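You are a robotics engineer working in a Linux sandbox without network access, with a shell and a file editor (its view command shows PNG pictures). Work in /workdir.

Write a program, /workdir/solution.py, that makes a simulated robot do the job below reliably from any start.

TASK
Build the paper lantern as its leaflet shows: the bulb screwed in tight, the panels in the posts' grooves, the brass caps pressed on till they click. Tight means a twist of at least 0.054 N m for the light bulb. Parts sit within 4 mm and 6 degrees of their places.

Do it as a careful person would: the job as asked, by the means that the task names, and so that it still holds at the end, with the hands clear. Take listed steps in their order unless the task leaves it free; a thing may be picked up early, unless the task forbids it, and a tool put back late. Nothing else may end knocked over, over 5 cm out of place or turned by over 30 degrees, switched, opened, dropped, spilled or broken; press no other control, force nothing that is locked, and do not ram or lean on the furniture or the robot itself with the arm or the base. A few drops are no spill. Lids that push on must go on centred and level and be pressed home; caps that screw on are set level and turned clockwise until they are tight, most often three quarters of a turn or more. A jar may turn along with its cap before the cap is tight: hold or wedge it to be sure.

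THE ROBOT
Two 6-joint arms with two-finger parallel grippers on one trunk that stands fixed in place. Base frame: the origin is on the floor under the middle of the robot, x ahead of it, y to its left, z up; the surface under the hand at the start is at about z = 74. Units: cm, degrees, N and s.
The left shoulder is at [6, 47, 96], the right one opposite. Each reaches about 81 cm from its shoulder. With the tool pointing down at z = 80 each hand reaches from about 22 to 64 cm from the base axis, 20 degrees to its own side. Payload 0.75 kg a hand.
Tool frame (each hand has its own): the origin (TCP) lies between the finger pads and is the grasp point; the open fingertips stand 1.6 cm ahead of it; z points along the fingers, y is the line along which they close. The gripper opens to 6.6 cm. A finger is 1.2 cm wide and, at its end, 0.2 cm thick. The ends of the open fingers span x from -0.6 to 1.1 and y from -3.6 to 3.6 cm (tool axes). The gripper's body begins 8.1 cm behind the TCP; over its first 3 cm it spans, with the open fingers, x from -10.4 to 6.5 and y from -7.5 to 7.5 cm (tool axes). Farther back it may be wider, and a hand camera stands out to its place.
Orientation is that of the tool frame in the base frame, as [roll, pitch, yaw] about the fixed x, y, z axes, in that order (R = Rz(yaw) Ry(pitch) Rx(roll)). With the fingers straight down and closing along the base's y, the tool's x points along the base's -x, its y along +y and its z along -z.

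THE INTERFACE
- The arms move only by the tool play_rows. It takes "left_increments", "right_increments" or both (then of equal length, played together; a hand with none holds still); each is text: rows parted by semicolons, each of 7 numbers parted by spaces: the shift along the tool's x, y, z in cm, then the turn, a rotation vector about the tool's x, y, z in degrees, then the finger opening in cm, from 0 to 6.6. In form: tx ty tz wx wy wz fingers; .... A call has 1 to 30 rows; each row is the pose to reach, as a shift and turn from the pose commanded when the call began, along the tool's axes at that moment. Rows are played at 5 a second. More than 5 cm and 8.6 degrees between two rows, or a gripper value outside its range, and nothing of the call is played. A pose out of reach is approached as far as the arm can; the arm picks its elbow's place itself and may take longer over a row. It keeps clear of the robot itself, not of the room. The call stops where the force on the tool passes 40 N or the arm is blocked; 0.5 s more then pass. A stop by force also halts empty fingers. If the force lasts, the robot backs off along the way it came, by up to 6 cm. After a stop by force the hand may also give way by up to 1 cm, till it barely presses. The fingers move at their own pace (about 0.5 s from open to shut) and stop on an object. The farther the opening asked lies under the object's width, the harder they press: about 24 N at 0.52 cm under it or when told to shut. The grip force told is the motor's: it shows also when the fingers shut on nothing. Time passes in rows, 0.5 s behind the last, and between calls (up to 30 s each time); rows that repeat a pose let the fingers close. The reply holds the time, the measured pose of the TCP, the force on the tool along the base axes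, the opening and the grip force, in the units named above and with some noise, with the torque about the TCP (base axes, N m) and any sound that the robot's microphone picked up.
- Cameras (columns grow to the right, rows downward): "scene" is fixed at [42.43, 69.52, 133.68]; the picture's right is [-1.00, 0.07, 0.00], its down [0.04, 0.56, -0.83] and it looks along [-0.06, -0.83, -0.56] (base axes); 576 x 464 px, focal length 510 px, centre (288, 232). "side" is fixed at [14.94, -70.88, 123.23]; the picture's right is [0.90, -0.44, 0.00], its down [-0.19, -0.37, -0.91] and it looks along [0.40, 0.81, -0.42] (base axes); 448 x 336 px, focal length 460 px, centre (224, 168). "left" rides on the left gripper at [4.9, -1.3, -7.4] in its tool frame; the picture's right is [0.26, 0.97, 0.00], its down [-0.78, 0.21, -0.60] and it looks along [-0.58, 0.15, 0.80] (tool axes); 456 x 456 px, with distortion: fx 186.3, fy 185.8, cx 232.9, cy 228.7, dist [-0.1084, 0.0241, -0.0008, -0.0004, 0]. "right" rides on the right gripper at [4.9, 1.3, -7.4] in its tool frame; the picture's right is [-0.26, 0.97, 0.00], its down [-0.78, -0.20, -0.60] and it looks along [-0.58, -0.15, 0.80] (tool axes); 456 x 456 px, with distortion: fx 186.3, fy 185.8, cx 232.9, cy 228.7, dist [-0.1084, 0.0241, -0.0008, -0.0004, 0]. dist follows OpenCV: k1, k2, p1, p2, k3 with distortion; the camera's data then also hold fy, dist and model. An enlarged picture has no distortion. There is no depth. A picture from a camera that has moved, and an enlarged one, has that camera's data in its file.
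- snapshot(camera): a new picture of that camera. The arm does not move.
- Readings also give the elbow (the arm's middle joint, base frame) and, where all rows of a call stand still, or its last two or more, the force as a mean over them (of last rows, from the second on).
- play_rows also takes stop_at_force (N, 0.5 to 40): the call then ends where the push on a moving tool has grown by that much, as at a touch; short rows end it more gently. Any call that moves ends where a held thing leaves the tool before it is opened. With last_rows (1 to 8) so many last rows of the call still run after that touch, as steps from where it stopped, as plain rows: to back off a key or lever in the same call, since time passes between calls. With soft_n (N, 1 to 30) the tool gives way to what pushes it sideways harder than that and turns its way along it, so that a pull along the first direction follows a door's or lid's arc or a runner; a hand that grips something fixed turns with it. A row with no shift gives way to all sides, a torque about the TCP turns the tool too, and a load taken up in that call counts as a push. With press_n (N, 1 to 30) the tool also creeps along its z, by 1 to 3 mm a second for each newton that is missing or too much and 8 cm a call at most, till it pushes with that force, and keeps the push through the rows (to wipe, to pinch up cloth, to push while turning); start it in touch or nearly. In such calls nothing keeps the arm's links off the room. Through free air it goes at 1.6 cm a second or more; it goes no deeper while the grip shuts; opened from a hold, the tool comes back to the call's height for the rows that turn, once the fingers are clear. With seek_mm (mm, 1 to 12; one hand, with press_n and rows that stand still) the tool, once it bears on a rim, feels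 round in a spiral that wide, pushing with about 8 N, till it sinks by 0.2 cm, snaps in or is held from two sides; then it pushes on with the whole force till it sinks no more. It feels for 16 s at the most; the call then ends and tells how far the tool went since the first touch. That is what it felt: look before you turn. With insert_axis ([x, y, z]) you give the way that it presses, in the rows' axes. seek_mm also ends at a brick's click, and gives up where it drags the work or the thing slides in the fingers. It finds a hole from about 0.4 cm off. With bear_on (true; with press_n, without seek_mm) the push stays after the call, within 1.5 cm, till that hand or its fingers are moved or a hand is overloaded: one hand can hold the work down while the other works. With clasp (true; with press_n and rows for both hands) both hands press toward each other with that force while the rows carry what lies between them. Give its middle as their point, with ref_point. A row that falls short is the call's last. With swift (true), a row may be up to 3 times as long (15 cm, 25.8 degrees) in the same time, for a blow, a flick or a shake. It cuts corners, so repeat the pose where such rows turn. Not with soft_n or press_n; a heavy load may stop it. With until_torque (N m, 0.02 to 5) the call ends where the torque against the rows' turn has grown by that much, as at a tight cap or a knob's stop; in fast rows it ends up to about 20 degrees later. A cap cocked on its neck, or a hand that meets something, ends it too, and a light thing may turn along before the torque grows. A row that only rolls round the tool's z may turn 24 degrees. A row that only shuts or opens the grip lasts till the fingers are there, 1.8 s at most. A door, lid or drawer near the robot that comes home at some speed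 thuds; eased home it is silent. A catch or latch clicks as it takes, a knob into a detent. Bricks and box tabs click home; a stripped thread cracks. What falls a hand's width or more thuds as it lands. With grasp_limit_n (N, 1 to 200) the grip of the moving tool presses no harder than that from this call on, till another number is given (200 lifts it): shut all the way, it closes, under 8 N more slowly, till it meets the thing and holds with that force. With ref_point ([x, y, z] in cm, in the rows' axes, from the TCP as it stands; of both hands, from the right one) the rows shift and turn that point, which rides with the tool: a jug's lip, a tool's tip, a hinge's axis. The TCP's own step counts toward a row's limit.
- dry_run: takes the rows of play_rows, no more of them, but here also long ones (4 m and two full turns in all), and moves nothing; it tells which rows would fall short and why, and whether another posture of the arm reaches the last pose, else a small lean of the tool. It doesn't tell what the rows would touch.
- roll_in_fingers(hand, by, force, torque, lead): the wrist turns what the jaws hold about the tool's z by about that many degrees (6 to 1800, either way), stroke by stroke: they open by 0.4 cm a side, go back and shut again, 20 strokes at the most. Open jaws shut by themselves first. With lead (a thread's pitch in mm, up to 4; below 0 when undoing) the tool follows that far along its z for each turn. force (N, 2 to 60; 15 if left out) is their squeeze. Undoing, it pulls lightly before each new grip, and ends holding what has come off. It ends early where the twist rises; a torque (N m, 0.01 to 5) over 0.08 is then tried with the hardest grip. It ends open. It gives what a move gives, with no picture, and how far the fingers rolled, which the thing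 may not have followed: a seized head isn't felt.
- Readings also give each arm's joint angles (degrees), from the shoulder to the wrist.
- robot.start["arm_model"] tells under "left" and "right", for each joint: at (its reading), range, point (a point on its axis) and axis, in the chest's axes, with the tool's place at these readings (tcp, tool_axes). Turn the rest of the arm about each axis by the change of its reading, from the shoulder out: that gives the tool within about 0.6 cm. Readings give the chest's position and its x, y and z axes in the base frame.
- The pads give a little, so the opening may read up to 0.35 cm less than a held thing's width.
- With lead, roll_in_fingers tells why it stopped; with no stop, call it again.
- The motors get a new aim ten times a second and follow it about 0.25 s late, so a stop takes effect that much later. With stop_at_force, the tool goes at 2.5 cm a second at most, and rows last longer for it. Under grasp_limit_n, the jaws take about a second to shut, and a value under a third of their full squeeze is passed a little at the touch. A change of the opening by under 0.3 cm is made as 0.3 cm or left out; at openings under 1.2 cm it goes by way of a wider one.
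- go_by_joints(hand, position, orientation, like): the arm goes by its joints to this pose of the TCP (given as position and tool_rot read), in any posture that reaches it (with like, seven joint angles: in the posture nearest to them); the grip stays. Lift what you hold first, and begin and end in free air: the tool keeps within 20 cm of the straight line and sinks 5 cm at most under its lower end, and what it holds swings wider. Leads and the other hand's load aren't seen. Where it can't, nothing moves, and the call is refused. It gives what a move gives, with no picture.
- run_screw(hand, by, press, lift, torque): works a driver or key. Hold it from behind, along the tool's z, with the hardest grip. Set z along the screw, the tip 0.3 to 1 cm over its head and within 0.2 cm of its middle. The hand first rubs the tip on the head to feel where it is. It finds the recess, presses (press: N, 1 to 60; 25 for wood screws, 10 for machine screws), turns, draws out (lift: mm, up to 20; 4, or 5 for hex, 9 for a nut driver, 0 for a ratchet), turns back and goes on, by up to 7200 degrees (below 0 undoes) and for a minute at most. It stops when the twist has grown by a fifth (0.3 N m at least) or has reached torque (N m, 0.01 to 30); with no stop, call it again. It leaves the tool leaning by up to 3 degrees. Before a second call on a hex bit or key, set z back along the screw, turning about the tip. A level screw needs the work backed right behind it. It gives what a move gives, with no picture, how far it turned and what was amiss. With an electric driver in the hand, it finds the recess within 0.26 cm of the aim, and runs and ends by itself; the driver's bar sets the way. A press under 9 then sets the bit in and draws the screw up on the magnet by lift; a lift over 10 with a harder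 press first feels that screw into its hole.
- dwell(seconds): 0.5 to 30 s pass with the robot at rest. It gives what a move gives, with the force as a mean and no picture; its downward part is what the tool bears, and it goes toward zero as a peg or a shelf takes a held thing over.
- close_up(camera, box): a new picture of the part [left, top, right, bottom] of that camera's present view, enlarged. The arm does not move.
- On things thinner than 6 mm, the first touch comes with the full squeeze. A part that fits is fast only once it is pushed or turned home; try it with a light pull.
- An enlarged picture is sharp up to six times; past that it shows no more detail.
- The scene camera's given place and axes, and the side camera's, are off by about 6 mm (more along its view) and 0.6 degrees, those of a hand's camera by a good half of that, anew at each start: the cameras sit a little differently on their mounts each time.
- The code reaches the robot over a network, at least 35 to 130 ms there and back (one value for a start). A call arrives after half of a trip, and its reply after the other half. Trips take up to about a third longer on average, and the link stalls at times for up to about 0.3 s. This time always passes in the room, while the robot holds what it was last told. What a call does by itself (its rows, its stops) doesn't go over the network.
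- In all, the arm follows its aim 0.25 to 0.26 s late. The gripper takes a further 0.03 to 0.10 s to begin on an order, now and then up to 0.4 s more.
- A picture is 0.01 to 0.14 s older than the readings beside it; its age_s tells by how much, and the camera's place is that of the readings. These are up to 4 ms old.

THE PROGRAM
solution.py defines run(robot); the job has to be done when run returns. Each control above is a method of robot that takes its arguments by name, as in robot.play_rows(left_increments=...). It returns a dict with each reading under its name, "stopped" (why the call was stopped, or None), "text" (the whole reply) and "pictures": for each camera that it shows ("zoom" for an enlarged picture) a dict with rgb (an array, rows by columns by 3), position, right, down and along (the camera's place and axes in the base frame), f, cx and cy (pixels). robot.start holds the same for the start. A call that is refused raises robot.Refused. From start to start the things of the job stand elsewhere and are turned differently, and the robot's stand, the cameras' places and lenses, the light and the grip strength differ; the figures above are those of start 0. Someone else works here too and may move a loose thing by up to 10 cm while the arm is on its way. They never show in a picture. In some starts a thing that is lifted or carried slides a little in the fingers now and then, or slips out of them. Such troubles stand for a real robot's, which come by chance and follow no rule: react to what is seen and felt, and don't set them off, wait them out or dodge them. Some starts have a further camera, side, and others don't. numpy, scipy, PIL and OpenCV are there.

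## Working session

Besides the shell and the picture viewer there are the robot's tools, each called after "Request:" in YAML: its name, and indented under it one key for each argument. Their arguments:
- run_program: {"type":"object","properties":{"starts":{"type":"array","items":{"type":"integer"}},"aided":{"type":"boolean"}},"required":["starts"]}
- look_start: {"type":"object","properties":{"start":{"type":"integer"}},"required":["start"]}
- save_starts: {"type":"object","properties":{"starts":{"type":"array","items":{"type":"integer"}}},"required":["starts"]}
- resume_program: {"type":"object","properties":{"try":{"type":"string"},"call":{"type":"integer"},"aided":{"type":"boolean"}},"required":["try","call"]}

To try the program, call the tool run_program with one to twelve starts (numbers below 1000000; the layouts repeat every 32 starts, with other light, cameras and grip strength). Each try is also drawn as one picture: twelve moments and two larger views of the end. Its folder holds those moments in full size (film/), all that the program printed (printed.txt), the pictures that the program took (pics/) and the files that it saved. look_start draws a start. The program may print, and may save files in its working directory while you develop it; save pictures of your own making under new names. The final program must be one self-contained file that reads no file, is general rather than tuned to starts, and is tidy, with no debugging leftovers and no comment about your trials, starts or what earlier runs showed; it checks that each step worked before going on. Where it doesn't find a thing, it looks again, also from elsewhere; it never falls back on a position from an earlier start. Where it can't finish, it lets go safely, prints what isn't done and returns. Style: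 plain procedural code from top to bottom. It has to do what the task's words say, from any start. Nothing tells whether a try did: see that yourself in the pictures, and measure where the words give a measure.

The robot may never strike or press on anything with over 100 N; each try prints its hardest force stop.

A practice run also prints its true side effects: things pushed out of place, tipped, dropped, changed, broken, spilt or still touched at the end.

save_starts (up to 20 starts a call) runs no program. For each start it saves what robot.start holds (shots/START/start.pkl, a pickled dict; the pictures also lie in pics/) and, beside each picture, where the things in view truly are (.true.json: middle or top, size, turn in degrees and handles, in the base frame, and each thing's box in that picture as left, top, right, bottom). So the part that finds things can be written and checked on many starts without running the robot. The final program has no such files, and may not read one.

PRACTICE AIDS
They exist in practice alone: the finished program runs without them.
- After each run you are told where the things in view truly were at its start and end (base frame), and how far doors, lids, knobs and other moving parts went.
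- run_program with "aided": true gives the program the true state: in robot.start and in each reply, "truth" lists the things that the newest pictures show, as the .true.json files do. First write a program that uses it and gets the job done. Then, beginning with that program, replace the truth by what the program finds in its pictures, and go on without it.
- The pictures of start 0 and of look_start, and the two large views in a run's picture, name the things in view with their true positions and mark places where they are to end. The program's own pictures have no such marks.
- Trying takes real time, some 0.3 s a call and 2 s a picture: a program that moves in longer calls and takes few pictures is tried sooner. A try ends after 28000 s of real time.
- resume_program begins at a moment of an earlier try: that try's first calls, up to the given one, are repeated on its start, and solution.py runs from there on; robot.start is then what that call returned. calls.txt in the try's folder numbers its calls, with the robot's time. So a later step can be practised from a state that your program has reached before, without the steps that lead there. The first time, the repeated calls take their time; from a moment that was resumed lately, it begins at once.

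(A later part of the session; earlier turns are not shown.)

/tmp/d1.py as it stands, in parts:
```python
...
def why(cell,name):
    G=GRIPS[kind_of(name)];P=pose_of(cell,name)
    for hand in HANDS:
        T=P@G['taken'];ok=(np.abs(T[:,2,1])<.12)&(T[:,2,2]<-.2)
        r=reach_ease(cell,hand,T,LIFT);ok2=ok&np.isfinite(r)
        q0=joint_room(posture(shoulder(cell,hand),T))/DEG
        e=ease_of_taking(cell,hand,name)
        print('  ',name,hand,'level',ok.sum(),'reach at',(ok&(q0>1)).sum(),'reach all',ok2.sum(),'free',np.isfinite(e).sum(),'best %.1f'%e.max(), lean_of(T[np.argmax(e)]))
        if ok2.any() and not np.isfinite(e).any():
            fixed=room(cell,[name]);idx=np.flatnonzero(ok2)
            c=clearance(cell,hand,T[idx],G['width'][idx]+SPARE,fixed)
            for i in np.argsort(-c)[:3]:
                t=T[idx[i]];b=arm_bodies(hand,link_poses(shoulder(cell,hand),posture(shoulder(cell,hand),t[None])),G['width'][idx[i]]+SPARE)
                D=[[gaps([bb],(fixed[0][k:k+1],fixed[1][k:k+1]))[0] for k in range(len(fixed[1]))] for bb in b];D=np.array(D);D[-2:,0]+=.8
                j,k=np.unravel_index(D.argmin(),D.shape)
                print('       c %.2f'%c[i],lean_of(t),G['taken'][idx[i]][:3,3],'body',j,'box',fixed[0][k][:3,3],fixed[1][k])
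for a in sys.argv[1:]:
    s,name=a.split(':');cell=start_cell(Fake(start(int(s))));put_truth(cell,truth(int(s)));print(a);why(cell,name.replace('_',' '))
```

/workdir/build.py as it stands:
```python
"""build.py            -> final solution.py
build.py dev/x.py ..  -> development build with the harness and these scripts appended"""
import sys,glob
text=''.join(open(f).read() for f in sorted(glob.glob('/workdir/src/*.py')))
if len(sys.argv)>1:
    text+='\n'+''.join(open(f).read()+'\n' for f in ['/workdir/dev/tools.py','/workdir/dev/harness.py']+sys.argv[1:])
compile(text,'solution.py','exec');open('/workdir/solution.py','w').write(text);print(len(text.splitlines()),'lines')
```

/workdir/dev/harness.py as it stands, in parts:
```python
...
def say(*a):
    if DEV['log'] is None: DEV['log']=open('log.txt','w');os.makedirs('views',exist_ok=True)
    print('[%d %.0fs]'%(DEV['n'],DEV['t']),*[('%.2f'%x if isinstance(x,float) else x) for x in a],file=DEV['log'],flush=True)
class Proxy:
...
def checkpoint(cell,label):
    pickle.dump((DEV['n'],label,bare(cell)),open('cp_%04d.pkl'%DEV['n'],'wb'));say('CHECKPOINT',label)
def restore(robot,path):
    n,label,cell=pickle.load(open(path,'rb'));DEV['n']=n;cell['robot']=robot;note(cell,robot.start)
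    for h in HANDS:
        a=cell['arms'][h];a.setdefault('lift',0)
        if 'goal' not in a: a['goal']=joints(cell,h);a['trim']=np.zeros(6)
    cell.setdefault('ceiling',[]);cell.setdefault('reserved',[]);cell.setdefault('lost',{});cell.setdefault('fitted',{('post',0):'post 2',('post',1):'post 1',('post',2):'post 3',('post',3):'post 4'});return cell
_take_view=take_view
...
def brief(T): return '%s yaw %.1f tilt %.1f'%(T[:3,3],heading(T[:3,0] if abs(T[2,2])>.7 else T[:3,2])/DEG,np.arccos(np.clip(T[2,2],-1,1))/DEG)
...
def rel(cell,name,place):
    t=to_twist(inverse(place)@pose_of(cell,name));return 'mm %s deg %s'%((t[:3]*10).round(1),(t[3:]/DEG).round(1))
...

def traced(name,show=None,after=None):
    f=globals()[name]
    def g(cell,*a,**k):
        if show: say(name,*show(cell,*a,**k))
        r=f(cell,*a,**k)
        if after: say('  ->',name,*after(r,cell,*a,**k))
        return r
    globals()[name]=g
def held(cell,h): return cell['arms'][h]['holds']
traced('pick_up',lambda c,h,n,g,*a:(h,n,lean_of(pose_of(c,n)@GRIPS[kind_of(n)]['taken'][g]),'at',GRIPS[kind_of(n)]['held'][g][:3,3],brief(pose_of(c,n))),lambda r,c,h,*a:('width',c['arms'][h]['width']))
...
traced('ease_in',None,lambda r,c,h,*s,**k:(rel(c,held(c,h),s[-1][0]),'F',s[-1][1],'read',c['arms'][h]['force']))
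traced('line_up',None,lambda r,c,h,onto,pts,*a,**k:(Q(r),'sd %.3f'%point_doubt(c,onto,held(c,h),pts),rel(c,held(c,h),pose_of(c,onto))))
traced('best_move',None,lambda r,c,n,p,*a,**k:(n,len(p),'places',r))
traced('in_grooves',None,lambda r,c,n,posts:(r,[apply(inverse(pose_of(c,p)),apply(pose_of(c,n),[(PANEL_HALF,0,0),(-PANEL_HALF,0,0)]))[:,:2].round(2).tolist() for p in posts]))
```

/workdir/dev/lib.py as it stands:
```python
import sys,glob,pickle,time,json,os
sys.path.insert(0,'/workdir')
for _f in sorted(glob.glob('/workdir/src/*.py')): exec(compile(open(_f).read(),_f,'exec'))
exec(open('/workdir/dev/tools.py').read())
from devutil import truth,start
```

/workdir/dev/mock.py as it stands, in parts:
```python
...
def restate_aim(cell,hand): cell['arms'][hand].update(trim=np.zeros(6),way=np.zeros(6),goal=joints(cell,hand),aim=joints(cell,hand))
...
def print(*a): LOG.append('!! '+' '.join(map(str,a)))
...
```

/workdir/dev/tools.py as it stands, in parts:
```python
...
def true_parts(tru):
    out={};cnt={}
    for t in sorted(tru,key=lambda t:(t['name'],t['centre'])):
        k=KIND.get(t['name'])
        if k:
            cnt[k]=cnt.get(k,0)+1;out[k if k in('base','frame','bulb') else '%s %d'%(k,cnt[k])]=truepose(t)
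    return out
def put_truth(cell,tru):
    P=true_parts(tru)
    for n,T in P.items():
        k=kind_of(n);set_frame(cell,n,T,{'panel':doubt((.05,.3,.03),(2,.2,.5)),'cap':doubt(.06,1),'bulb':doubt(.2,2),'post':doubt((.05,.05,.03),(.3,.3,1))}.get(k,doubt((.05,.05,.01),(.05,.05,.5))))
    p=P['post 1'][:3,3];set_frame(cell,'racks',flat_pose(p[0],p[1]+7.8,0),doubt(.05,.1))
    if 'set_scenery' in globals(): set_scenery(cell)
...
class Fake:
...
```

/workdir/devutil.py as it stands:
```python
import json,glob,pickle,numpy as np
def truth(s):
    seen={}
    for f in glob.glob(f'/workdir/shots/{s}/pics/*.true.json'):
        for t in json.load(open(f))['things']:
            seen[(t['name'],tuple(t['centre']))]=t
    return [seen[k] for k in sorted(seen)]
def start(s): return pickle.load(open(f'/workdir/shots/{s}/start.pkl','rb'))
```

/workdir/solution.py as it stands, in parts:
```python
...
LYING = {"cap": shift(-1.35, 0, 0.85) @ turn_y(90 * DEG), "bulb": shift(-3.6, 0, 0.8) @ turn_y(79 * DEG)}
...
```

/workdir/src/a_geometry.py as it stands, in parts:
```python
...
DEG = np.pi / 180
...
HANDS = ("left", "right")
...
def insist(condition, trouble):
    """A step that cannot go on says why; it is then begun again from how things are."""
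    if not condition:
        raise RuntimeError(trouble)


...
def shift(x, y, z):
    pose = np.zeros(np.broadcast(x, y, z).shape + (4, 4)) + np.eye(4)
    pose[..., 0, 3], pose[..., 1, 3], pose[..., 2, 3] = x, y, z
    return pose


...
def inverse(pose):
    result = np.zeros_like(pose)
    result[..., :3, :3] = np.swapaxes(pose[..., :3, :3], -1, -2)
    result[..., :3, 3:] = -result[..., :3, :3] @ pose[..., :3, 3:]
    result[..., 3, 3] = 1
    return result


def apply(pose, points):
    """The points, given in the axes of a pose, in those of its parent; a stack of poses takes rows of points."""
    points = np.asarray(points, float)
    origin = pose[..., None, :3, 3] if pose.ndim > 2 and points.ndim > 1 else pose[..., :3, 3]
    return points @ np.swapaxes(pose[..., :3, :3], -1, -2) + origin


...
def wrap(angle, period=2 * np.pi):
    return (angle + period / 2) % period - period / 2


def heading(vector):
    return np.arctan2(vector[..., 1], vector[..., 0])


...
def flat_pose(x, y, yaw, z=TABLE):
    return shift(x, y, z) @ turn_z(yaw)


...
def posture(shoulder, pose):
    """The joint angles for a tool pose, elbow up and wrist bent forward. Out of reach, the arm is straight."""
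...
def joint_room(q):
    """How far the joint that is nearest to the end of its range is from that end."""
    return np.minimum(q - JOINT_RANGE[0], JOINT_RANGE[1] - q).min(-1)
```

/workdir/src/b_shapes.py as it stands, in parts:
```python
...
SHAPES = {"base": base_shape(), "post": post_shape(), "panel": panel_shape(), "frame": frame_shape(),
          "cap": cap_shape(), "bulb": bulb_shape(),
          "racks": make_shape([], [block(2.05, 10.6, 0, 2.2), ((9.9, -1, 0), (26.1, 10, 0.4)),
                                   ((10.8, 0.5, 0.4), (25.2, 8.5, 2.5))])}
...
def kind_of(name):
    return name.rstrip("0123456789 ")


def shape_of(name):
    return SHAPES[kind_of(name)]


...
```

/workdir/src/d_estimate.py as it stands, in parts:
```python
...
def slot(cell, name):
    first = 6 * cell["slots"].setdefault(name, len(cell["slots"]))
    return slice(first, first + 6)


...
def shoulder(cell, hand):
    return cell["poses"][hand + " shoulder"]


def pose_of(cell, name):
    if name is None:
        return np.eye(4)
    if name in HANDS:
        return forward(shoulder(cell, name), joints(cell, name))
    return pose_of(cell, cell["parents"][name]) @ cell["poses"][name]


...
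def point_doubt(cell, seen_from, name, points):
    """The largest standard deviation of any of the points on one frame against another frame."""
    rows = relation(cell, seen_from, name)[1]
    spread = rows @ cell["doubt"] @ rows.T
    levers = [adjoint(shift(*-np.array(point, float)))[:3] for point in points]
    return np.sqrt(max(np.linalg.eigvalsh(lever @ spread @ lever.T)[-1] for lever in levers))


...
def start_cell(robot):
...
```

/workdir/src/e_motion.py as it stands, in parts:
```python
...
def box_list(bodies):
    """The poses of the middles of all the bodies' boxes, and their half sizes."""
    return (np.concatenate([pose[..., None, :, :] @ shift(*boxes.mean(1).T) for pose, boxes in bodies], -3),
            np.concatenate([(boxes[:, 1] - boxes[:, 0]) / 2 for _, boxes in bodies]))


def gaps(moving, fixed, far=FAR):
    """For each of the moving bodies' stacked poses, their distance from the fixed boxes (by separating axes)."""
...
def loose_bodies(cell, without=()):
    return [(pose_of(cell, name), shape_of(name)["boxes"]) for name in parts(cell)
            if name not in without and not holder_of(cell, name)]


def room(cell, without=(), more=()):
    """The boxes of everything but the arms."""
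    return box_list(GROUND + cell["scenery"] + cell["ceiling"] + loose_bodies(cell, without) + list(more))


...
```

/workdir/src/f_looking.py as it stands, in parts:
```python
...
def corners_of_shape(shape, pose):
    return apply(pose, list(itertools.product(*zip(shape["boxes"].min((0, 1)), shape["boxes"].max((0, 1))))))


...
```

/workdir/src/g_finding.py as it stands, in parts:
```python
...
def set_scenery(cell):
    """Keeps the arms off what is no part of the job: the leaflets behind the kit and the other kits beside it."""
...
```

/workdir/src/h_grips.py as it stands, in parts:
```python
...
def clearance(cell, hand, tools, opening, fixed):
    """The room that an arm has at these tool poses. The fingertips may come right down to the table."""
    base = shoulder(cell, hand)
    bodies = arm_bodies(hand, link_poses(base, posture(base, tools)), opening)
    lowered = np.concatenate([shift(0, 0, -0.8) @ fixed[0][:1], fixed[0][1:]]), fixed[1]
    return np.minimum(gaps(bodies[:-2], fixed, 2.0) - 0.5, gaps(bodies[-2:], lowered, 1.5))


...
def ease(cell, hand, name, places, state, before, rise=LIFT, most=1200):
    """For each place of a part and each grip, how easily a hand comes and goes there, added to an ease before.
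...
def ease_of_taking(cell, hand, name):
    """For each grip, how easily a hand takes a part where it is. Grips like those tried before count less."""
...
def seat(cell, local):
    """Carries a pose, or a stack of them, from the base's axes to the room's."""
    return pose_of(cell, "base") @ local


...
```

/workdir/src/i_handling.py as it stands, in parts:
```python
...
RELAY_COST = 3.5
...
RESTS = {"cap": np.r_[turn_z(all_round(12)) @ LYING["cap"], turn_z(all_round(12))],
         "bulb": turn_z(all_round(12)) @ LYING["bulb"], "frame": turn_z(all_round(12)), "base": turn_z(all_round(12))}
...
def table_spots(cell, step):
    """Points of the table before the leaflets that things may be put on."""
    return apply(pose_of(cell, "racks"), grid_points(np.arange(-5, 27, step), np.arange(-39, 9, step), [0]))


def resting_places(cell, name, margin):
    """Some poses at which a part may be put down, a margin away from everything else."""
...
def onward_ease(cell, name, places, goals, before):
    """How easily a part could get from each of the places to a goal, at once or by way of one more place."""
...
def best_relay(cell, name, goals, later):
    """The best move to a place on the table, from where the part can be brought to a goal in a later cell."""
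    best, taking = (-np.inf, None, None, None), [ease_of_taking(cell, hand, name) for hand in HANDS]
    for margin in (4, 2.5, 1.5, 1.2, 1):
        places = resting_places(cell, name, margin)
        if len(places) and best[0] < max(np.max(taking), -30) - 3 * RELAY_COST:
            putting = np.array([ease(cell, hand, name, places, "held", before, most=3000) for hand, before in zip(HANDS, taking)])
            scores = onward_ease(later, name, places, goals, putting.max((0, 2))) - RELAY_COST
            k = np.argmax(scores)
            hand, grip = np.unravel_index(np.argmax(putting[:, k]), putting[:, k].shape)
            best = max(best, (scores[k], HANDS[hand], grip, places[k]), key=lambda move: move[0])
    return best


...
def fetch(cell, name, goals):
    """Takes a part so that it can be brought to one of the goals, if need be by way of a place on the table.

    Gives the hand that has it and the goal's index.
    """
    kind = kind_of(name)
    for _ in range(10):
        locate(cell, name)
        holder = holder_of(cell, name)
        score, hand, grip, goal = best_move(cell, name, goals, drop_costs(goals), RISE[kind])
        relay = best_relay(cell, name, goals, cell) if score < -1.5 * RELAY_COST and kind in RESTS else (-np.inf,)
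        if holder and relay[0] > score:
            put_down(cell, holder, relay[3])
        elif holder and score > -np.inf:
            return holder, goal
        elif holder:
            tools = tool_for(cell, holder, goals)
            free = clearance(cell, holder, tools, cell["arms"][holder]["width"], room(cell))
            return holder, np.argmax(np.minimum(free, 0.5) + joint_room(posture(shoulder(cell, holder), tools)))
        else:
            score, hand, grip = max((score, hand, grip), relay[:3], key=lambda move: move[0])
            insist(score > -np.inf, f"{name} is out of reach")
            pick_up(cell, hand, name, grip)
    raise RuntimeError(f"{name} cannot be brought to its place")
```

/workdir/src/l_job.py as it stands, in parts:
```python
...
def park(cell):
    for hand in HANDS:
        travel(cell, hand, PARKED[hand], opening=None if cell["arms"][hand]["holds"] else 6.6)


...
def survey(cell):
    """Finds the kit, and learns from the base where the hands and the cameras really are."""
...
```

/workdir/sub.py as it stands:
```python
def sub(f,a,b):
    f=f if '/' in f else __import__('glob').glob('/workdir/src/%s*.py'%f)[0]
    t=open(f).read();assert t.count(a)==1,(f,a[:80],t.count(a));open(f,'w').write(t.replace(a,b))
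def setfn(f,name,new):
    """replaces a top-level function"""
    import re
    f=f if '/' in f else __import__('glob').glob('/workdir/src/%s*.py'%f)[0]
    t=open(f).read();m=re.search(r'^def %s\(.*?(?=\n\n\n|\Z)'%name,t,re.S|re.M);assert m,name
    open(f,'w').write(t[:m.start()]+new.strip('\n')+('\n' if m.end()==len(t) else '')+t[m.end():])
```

```bash
cd /workdir && cat > /tmp/d4.py <<'EOF'
src=open('/tmp/d1.py').read().split('for a in sys.argv')[0].replace('<.12)','<SLANT.get(kind_of(name),.12))').replace('[:3]:','[:5]:')
exec(src)
cell=start_cell(Fake(start(4)));put_truth(cell,truth(4));cell['poses']['base']=flat_pose(45.5,6.5,0);why(cell,'bulb')
goals=seat(cell,GOALS['bulb'][0])
for margin in (4,2.5,1.5,1):
    places=resting_places(cell,'bulb',margin);tk=ease_of_taking(cell,'left','bulb')
    put=ease(cell,'left','bulb',places,'held',tk,most=3000).max(1)
    on=onward_ease(cell,'bulb',places,goals,put)
    C=np.array([corners_of_shape(shape_of('bulb'),p).mean(0) for p in places])
    print(margin,len(places),sorted(set(map(tuple,C[:,:2].round().astype(int).tolist()))))
    for k in np.flatnonzero(np.isfinite(put)): print('   ',C[k,:2],round(heading(places[k,:3,2])/DEG),put[k].round(1),on[k].round(1))
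EOF
OMP_NUM_THREADS=1 python3 /tmp/d4.py
```

```text
Traceback (most recent call last):
  File "/tmp/d4.py", line 3, in <module>
    cell=start_cell(Fake(start(4)));put_truth(cell,truth(4));cell['poses']['base']=flat_pose(45.5,6.5,0);why(cell,'bulb')
                                                                                                         ~~~^^^^^^^^^^^^^
  File "<string>", line 7, in why
TypeError: reach_ease() missing 1 required positional argument: 'least_elbow'
```

```bash
cd /workdir && sed -i 's/reach_ease(cell,hand,T,LIFT)/reach_ease(cell,hand,T,LIFT,25*DEG)/' /tmp/d1.py && OMP_NUM_THREADS=1 python3 /tmp/d4.py
```

```text
   bulb left level 2384 reach at 267 reach all 267 free 2 best -9.6 (-30, -11)
   bulb right level 2384 reach at 0 reach all 0 free 0 best -inf (151, 80)Traceback (most recent call last):
  File "/tmp/d4.py", line 10, in <module>
    print(margin,len(places),sorted(set(map(tuple,C[:,:2].round().astype(int).tolist()))))
                                                  ~^^^^^^
IndexError: too many indices for array: array is 1-dimensional, but 2 were indexed
```

```bash
cd /workdir && sed -i 's/for margin in (4,2.5,1.5,1):/for margin in (2.5,1.5,1):/' /tmp/d4.py && OMP_NUM_THREADS=1 python3 /tmp/d4.py
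```

```text
   bulb left level 2384 reach at 267 reach all 267 free 2 best -9.6 (-30, -11)
   bulb right level 2384 reach at 0 reach all 0 free 0 best -inf (151, 80)
2.5 47 [(60, 3), (60, 4), (61, 3), (61, 4), (62, -21), (62, -20), (62, -16), (62, -1)]
1.5 96 [(57, -4), (58, -4), (59, 6), (59, 7), (60, 2), (61, 2), (62, -24), (62, -23), (62, -19), (62, -15), (62, -14), (62, -10), (62, -3), (62, -2)]
    [59.    6.43] 90 -19.4 -41.5
1 95 [(57, -4), (58, -4), (59, 3), (59, 4), (60, -21), (60, -20), (60, -16), (60, 8), (61, -21), (61, -20), (61, -16), (61, 8), (62, -10), (62, -6), (62, -5), (62, 0), (62, 1)]
    [58.97  3.44] 60 -19.0 -42.2
```

```bash
cd /workdir && python3 - <<'EOF'
from sub import *
setfn('i_','resting_places','''
def resting_places(cell, name, margin, count):
    """Some poses at which a part may be put down, a margin away from everything else."""
    places = (shift(*table_spots(cell, 1.5).T)[:, None] @ RESTS[kind_of(name)]).reshape(-1, 4, 4)
    places = cell["random"].permutation(places)[:5 * count]
    fixed = box_list(cell["scenery"] + loose_bodies(cell, [name]) + cell["reserved"])
    return places[gaps([(places, shape_of(name)["boxes"])], fixed, margin + 0.1) > margin][:count]
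''')
sub('i_','''    for margin in (4, 2.5, 1.5, 1.2, 1):
        places = resting_places(cell, name, margin)
        if len(places) and best[0] < max(np.max(taking), -30) - 3 * RELAY_COST:
''','''    for margin, count in ((4, 300), (2.5, 500), (1.5, 800), (1, 1200)):
        enough = best[0] > np.max(taking) - 3 * RELAY_COST or np.max(taking) == -np.inf
        places = [] if enough else resting_places(cell, name, margin, count)
        if len(places):
''')
EOF
sed -i "s/places=resting_places(cell,'bulb',margin)/t=time.time();places=resting_places(cell,'bulb',margin,800)/; s/print(margin,len(places),sorted.*/print(margin,len(places),time.time()-t)/" /tmp/d4.py;  OMP_NUM_THREADS=1 python3 /tmp/d4.py | head -40
```

```text
   bulb left level 2384 reach at 267 reach all 267 free 2 best -9.6 (-30, -11)
   bulb right level 2384 reach at 0 reach all 0 free 0 best -inf (151, 80)
2.5 247 1.8928146362304688
1.5 402 2.4460275173187256
    [59.    6.43] 90 -19.4 -inf
    [39.5  -7.07] 90 -19.2 -21.2
    [36.44 -5.53] 30 -16.8 -18.0
    [33.44 -7.03] 30 -16.9 -17.6
1 546 2.635068416595459
    [31.93 -7.  ] 0 -19.9 -22.7
    [39.47 -7.06] 60 -16.8 -18.9
    [36.44 -8.47] -30 -21.1 -22.4
    [59.    6.43] 90 -19.4 -inf
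    [36.47 -5.56] 60 -16.8 -17.9
    [38.   -7.07] 90 -18.4 -19.4
```

```bash
cd /workdir && python3 - <<'EOF'
from sub import *
sub('i_','''            free = clearance(cell, holder, tools, cell["arms"][holder]["width"], room(cell))
            return holder, np.argmax(np.minimum(free, 0.5) + joint_room(posture(shoulder(cell, holder), tools)))
''','''            free = np.minimum(clearance(cell, holder, tools, cell["arms"][holder]["width"], room(cell)),
                              10 * joint_room(posture(shoulder(cell, holder), tools)))
            insist(free.max() > -0.2, f"{name} is held so that it cannot be put anywhere")
            return holder, np.argmax(free)
''')
t=open('/workdir/dev/harness.py').read()
a=t.index("traced('line_up'")
t=t[:a]+'''traced('line_up',None,lambda r,c,h,onto,pts,*a,**k:(onto,'sd %.3f'%point_doubt(c,onto,held(c,h),pts),rel(c,held(c,h),pose_of(c,onto))))
traced('in_grooves',None,lambda r,c,h,side:(r,[apply(inverse(pose_of(c,c['fitted']['post',k%4])),apply(pose_of(c,held(c,h)),PANEL_FEET))[:,:2].round(2).tolist() for k in (side,side+1)]))
traced('examine',None,lambda r,c,cam,n,g,spot:(cam,n,spot[:2],r,brief(pose_of(c,n)) if r else ''))
traced('choose_site',None,lambda r,c:(brief(r),'cpu %.0f'%time.process_time()))
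traced('is_seated',None,lambda r,c,n,k:(n,k,r,rel(c,n,seat(c,GOALS[kind_of(n)][k][0])) if n in c['poses'] else ''))
traced('calibrate',None,lambda r,c,h,*a:(h,c['angles'][h+' offsets']/DEG,'sd',np.sqrt(np.diag(c['doubt'])[slot(c,h+' offsets')])/DEG))
traced('note_grooves',None,lambda r,c,v,n:(n,c['unread'].get(n,'read yaw %.0f'%(heading(pose_of(c,n)[:3,0])/DEG))))
traced('lose',lambda c,n:(n,))
traced('travel',None,None)
_persist=persist
def persist(cell,step,*a):
    say('=====',step.__name__,*[x if isinstance(x,str) else '' for x in a]);r=_persist(cell,step,*a)
    if step.__name__ in('fit_next','set_base','screw_bulb','press_cap'): checkpoint(cell,step.__name__+' '+str(len(cell['fitted'])))
    return r
_print=print
def print(*a,**k):
    if 'file' not in k: say('!!',*a)
    _print(*a,**k)
def layout_of(cell):
    b=pose_of(cell,'base')[:2,3];r=pose_of(cell,'racks')[:2,3]
    d={s:true_parts(saved_truth(s)) for s in range(32) if os.path.exists(f'/workdir/shots/{s}')}
    s=min(d,key=lambda s:np.linalg.norm(d[s]['base'][:2,3]-b)+np.linalg.norm(d[s]['post 1'][:2,3]+(0,7.8)-r)+abs(wrap(heading(d[s]['base'][:3,0])-heading(pose_of(cell,'base')[:3,0]),np.pi/2))*10)
    return s,d[s]
def compare(cell):
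    s,P=layout_of(cell);out=['layout %d'%s]
    for n in KIT:
        if n not in cell['poses']: out.append(n+' MISSING');continue
        T=pose_of(cell,n);k=kind_of(n);m=lambda T:corners_of_shape(SHAPES[k],T).mean(0)
        U=min((P[o] for o in P if kind_of(o)==k),key=lambda U:np.linalg.norm(m(U)-m(T)));ax=2 if k in LYING else 0
        e=np.linalg.norm((m(U)-m(T))[:2]);a=wrap(heading(T[:3,ax])-heading(U[:3,ax]),{'base':np.pi/2,'frame':np.pi,'panel':np.pi}.get(k,2*np.pi))/DEG
        out.append('%s %.1f/%.0f%s'%(n.replace(' ',''),e,a,'<<<' if e>1.2 or abs(a)>8 else ''))
    say('COMPARE',*out)
'''
t=t.replace("cell.setdefault('ceiling',[]);cell.setdefault('reserved',[]);cell.setdefault('lost',{});cell.setdefault('fitted',{('post',0):'post 2',('post',1):'post 1',('post',2):'post 3',('post',3):'post 4'});return cell","return cell")
t=t.replace("traced('best_move',None,lambda r,c,n,p,*a,**k:(n,len(p),'places',r))\n","")
t=t.replace("def traced(name,show=None,after=None):\n    f=globals()[name]\n","def traced(name,show=None,after=None):\n    f=globals()[name]\n").replace("    globals()[name]=g\n","    g.__name__=name;globals()[name]=g\n")
open('/workdir/dev/harness.py','w').write(t)
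EOF
cat > dev/s_survey.py <<'EOF'
@guarded
def run(robot):
    cell=start_cell(robot)
    for hand in HANDS: restate_aim(cell,hand)
    set_scenery(cell);park(cell)
    try: survey(cell)
    finally:
        if 'base' in cell['poses'] and 'racks' in cell['poses']: compare(cell)
    checkpoint(cell,'surveyed')
EOF
python3 build.py dev/s_survey.py
```

```text
2520 lines
```

Request:
run_program:
  starts: [0,1,5,13]

```text
start 0: the program ran to its end; ended at 162 s after 81 calls; force stops 0; side effects: none; picture: runs/023_start0/film.png
truly, at the start (base frame, cm): lantern base middle [49.4, 0.5, 76.4], turned 94.0 degrees; lantern post middle [35.5, 23.3, 82.8], turned -90.0 degrees; lantern post middle [35.5, 18.1, 82.8], turned 90.0 degrees; lantern post middle [35.5, 12.9, 82.8], turned 0.0 degrees; lantern post middle [35.5, 7.7, 82.8], turned -90.0 degrees; paper panel middle [47.3, 20.0, 81.1], turned -90.0 degrees; paper panel middle [51.7, 20.0, 81.1], turned -90.0 degrees; paper panel middle [55.3, 20.0, 81.1], turned -90.0 degrees; paper panel middle [59.7, 20.0, 81.1], turned -90.0 degrees; lantern top frame middle [54.3, -17.5, 76.3], turned -88.0 degrees; light bulb middle [41.3, -21.4, 75.5], turned 72.0 degrees; brass post cap middle [32.6, 1.3, 74.8], turned -7.0 degrees; brass post cap middle [42.9, 22.5, 74.8], turned 21.0 degrees; brass post cap middle [29.8, -8.8, 74.8], turned 36.0 degrees; brass post cap middle [62.2, -6.9, 74.8], turned -163.0 degrees; yellow valve middle [36.6, -29.3, 78.2], turned -90.0 degrees
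truly, at the end (base frame, cm): lantern base middle [57.2, 5.7, 76.4], turned 94.0 degrees; lantern post middle [35.5, 23.3, 82.8], turned -90.0 degrees; lantern post middle [35.5, 18.1, 82.8], turned 90.0 degrees; lantern post middle [35.5, 12.9, 82.8], turned 0.0 degrees; lantern post middle [35.5, 7.7, 82.8], turned -90.0 degrees; paper panel middle [47.3, 20.0, 81.1], turned -90.0 degrees; paper panel middle [51.7, 20.0, 81.1], turned -90.0 degrees; paper panel middle [55.3, 20.0, 81.1], turned -90.0 degrees; paper panel middle [59.7, 20.0, 81.1], turned -90.0 degrees; lantern top frame middle [54.3, -17.5, 76.3], turned -88.0 degrees; light bulb middle [41.3, -21.4, 75.5], turned 72.0 degrees; brass post cap middle [32.6, 1.3, 74.8], turned -7.0 degrees; brass post cap middle [42.9, 22.5, 74.8], turned 21.0 degrees; brass post cap middle [29.8, -8.8, 74.8], turned 36.0 degrees; brass post cap middle [62.2, -6.9, 74.8], turned -163.0 degrees; blue valve middle [53.4, -29.3, 78.2], turned -90.0 degrees

start 1: the program ran to its end; ended at 139 s after 58 calls; force stops 0; side effects: none; picture: runs/023_start1/film.png
truly, at the start (base frame, cm): lantern base middle [54.1, -18.1, 76.4], turned -177.0 degrees; lantern post middle [35.5, 3.3, 82.8], turned -90.0 degrees; lantern post middle [35.5, -1.9, 82.8], turned 90.0 degrees; lantern post middle [35.5, -7.1, 82.8], turned 0.0 degrees; lantern post middle [35.5, -12.3, 82.8], turned -90.0 degrees; paper panel middle [47.3, 0.0, 81.1], turned -90.0 degrees; paper panel middle [51.7, 0.0, 81.1], turned -90.0 degrees; paper panel middle [55.3, 0.0, 81.1], turned -90.0 degrees; paper panel middle [59.7, 0.0, 81.1], turned -90.0 degrees; lantern top frame middle [55.1, -36.8, 76.3], turned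 -112.0 degrees; light bulb middle [31.8, -36.8, 75.5], turned 71.0 degrees; brass post cap middle [43.0, -27.9, 74.8], turned -53.0 degrees; brass post cap middle [41.8, 6.1, 74.8], turned 105.0 degrees; brass post cap middle [38.3, -30.0, 74.8], turned -10.0 degrees; brass post cap middle [37.3, -18.5, 74.8], turned -93.0 degrees; carousel platter middle [49.5, 21.5, 76.3], turned -90.0 degrees
truly, at the end (base frame, cm): lantern base middle [54.1, -18.1, 76.4], turned -177.0 degrees; lantern post middle [35.5, 3.3, 82.8], turned -90.0 degrees; lantern post middle [35.5, -1.9, 82.8], turned 90.0 degrees; lantern post middle [35.5, -7.1, 82.8], turned 0.0 degrees; lantern post middle [35.5, -12.3, 82.8], turned -90.0 degrees; paper panel middle [47.3, 0.0, 81.1], turned -90.0 degrees; paper panel middle [51.7, 0.0, 81.1], turned -90.0 degrees; paper panel middle [55.3, 0.0, 81.1], turned -90.0 degrees; paper panel middle [59.7, 0.0, 81.1], turned -90.0 degrees; lantern top frame middle [55.1, -36.8, 76.3], turned -112.0 degrees; light bulb middle [31.8, -36.8, 75.5], turned 71.0 degrees; brass post cap middle [43.0, -27.9, 74.8], turned -53.0 degrees; brass post cap middle [41.8, 6.1, 74.8], turned 105.0 degrees; brass post cap middle [38.3, -30.0, 74.8], turned -10.0 degrees; brass post cap middle [37.3, -18.5, 74.8], turned -93.0 degrees; carousel column middle [33.5, 43.0, 77.6], turned 90.0 degrees

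start 5: the program ran to its end; ended at 181 s after 82 calls; force stops 0; side effects: none; picture: runs/023_start5/film.png
truly, at the start (base frame, cm): lantern base middle [47.5, 8.6, 76.4], turned 99.0 degrees; lantern post middle [35.5, 28.3, 82.8], turned -90.0 degrees; lantern post middle [35.5, 23.1, 82.8], turned 90.0 degrees; lantern post middle [35.5, 17.9, 82.8], turned 0.0 degrees; lantern post middle [35.5, 12.7, 82.8], turned -90.0 degrees; paper panel middle [47.3, 25.0, 81.1], turned -90.0 degrees; paper panel middle [51.7, 25.0, 81.1], turned -90.0 degrees; paper panel middle [55.3, 25.0, 81.1], turned -90.0 degrees; paper panel middle [59.7, 25.0, 81.1], turned -90.0 degrees; lantern top frame middle [50.4, -13.2, 76.3], turned -177.0 degrees; light bulb middle [61.4, -4.5, 75.5], turned -105.0 degrees; brass post cap middle [67.2, 8.1, 74.8], turned 142.0 degrees; brass post cap middle [33.9, -4.3, 74.8], turned 4.0 degrees; brass post cap middle [29.9, 25.1, 74.8], turned 36.0 degrees; brass post cap middle [43.3, 20.2, 74.8], turned 136.0 degrees; yellow valve middle [36.6, -24.3, 78.2], turned -90.0 degrees
truly, at the end (base frame, cm): lantern base middle [47.5, 8.6, 76.4], turned 99.0 degrees; lantern post middle [35.5, 28.3, 82.8], turned -90.0 degrees; lantern post middle [35.5, 23.1, 82.8], turned 90.0 degrees; lantern post middle [35.5, 17.9, 82.8], turned 0.0 degrees; lantern post middle [35.5, 12.7, 82.8], turned -90.0 degrees; paper panel middle [47.3, 25.0, 81.1], turned -90.0 degrees; paper panel middle [51.7, 25.0, 81.1], turned -90.0 degrees; paper panel middle [55.3, 25.0, 81.1], turned -90.0 degrees; paper panel middle [59.7, 25.0, 81.1], turned -90.0 degrees; lantern top frame middle [50.4, -13.2, 76.3], turned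 -177.0 degrees; light bulb middle [61.4, -4.5, 75.5], turned -105.0 degrees; brass post cap middle [67.2, 8.1, 74.8], turned 142.0 degrees; brass post cap middle [33.9, -4.3, 74.8], turned 4.0 degrees; brass post cap middle [29.9, 25.1, 74.8], turned 36.0 degrees; brass post cap middle [43.3, 20.2, 74.8], turned 136.0 degrees; green valve middle [42.2, -29.8, 78.2], turned -90.0 degrees

start 13: the program ran to its end; ended at 154 s after 61 calls; force stops 0; side effects: none; picture: runs/023_start13/film.png
truly, at the start (base frame, cm): lantern base middle [50.0, -0.4, 76.4], turned 179.0 degrees; lantern post middle [35.5, 23.3, 82.8], turned -90.0 degrees; lantern post middle [35.5, 18.1, 82.8], turned 90.0 degrees; lantern post middle [35.5, 12.9, 82.8], turned 0.0 degrees; lantern post middle [35.5, 7.7, 82.8], turned -90.0 degrees; paper panel middle [47.3, 20.0, 81.1], turned -90.0 degrees; paper panel middle [51.7, 20.0, 81.1], turned -90.0 degrees; paper panel middle [55.3, 20.0, 81.1], turned -90.0 degrees; paper panel middle [59.7, 20.0, 81.1], turned -90.0 degrees; lantern top frame middle [53.1, -17.3, 76.3], turned 9.0 degrees; light bulb middle [29.3, -25.6, 75.5], turned -150.0 degrees; brass post cap middle [30.6, 0.2, 74.8], turned 121.0 degrees; brass post cap middle [37.6, 1.0, 74.8], turned 24.0 degrees; brass post cap middle [28.3, 15.4, 74.8], turned 30.0 degrees; brass post cap middle [62.3, -5.6, 74.8], turned 78.0 degrees; carousel platter middle [49.5, 41.5, 76.3], turned -90.0 degrees
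truly, at the end (base frame, cm): lantern base middle [50.0, -0.4, 76.4], turned 179.0 degrees; lantern post middle [35.5, 23.3, 82.8], turned -90.0 degrees; lantern post middle [35.5, 18.1, 82.8], turned 90.0 degrees; lantern post middle [35.5, 12.9, 82.8], turned 0.0 degrees; lantern post middle [35.5, 7.7, 82.8], turned -90.0 degrees; paper panel middle [47.3, 20.0, 81.1], turned -90.0 degrees; paper panel middle [51.7, 20.0, 81.1], turned -90.0 degrees; paper panel middle [55.3, 20.0, 81.1], turned -90.0 degrees; paper panel middle [59.7, 20.0, 81.1], turned -90.0 degrees; lantern top frame middle [53.1, -17.3, 76.3], turned 9.0 degrees; light bulb middle [29.3, -25.6, 75.5], turned -150.0 degrees; brass post cap middle [30.6, 0.2, 74.8], turned 121.0 degrees; brass post cap middle [37.6, 1.0, 74.8], turned 24.0 degrees; brass post cap middle [28.3, 15.4, 74.8], turned 30.0 degrees; brass post cap middle [62.3, -5.6, 74.8], turned 78.0 degrees; tube shield middle [36.6, -34.8, 78.3], turned 90.0 degrees
```

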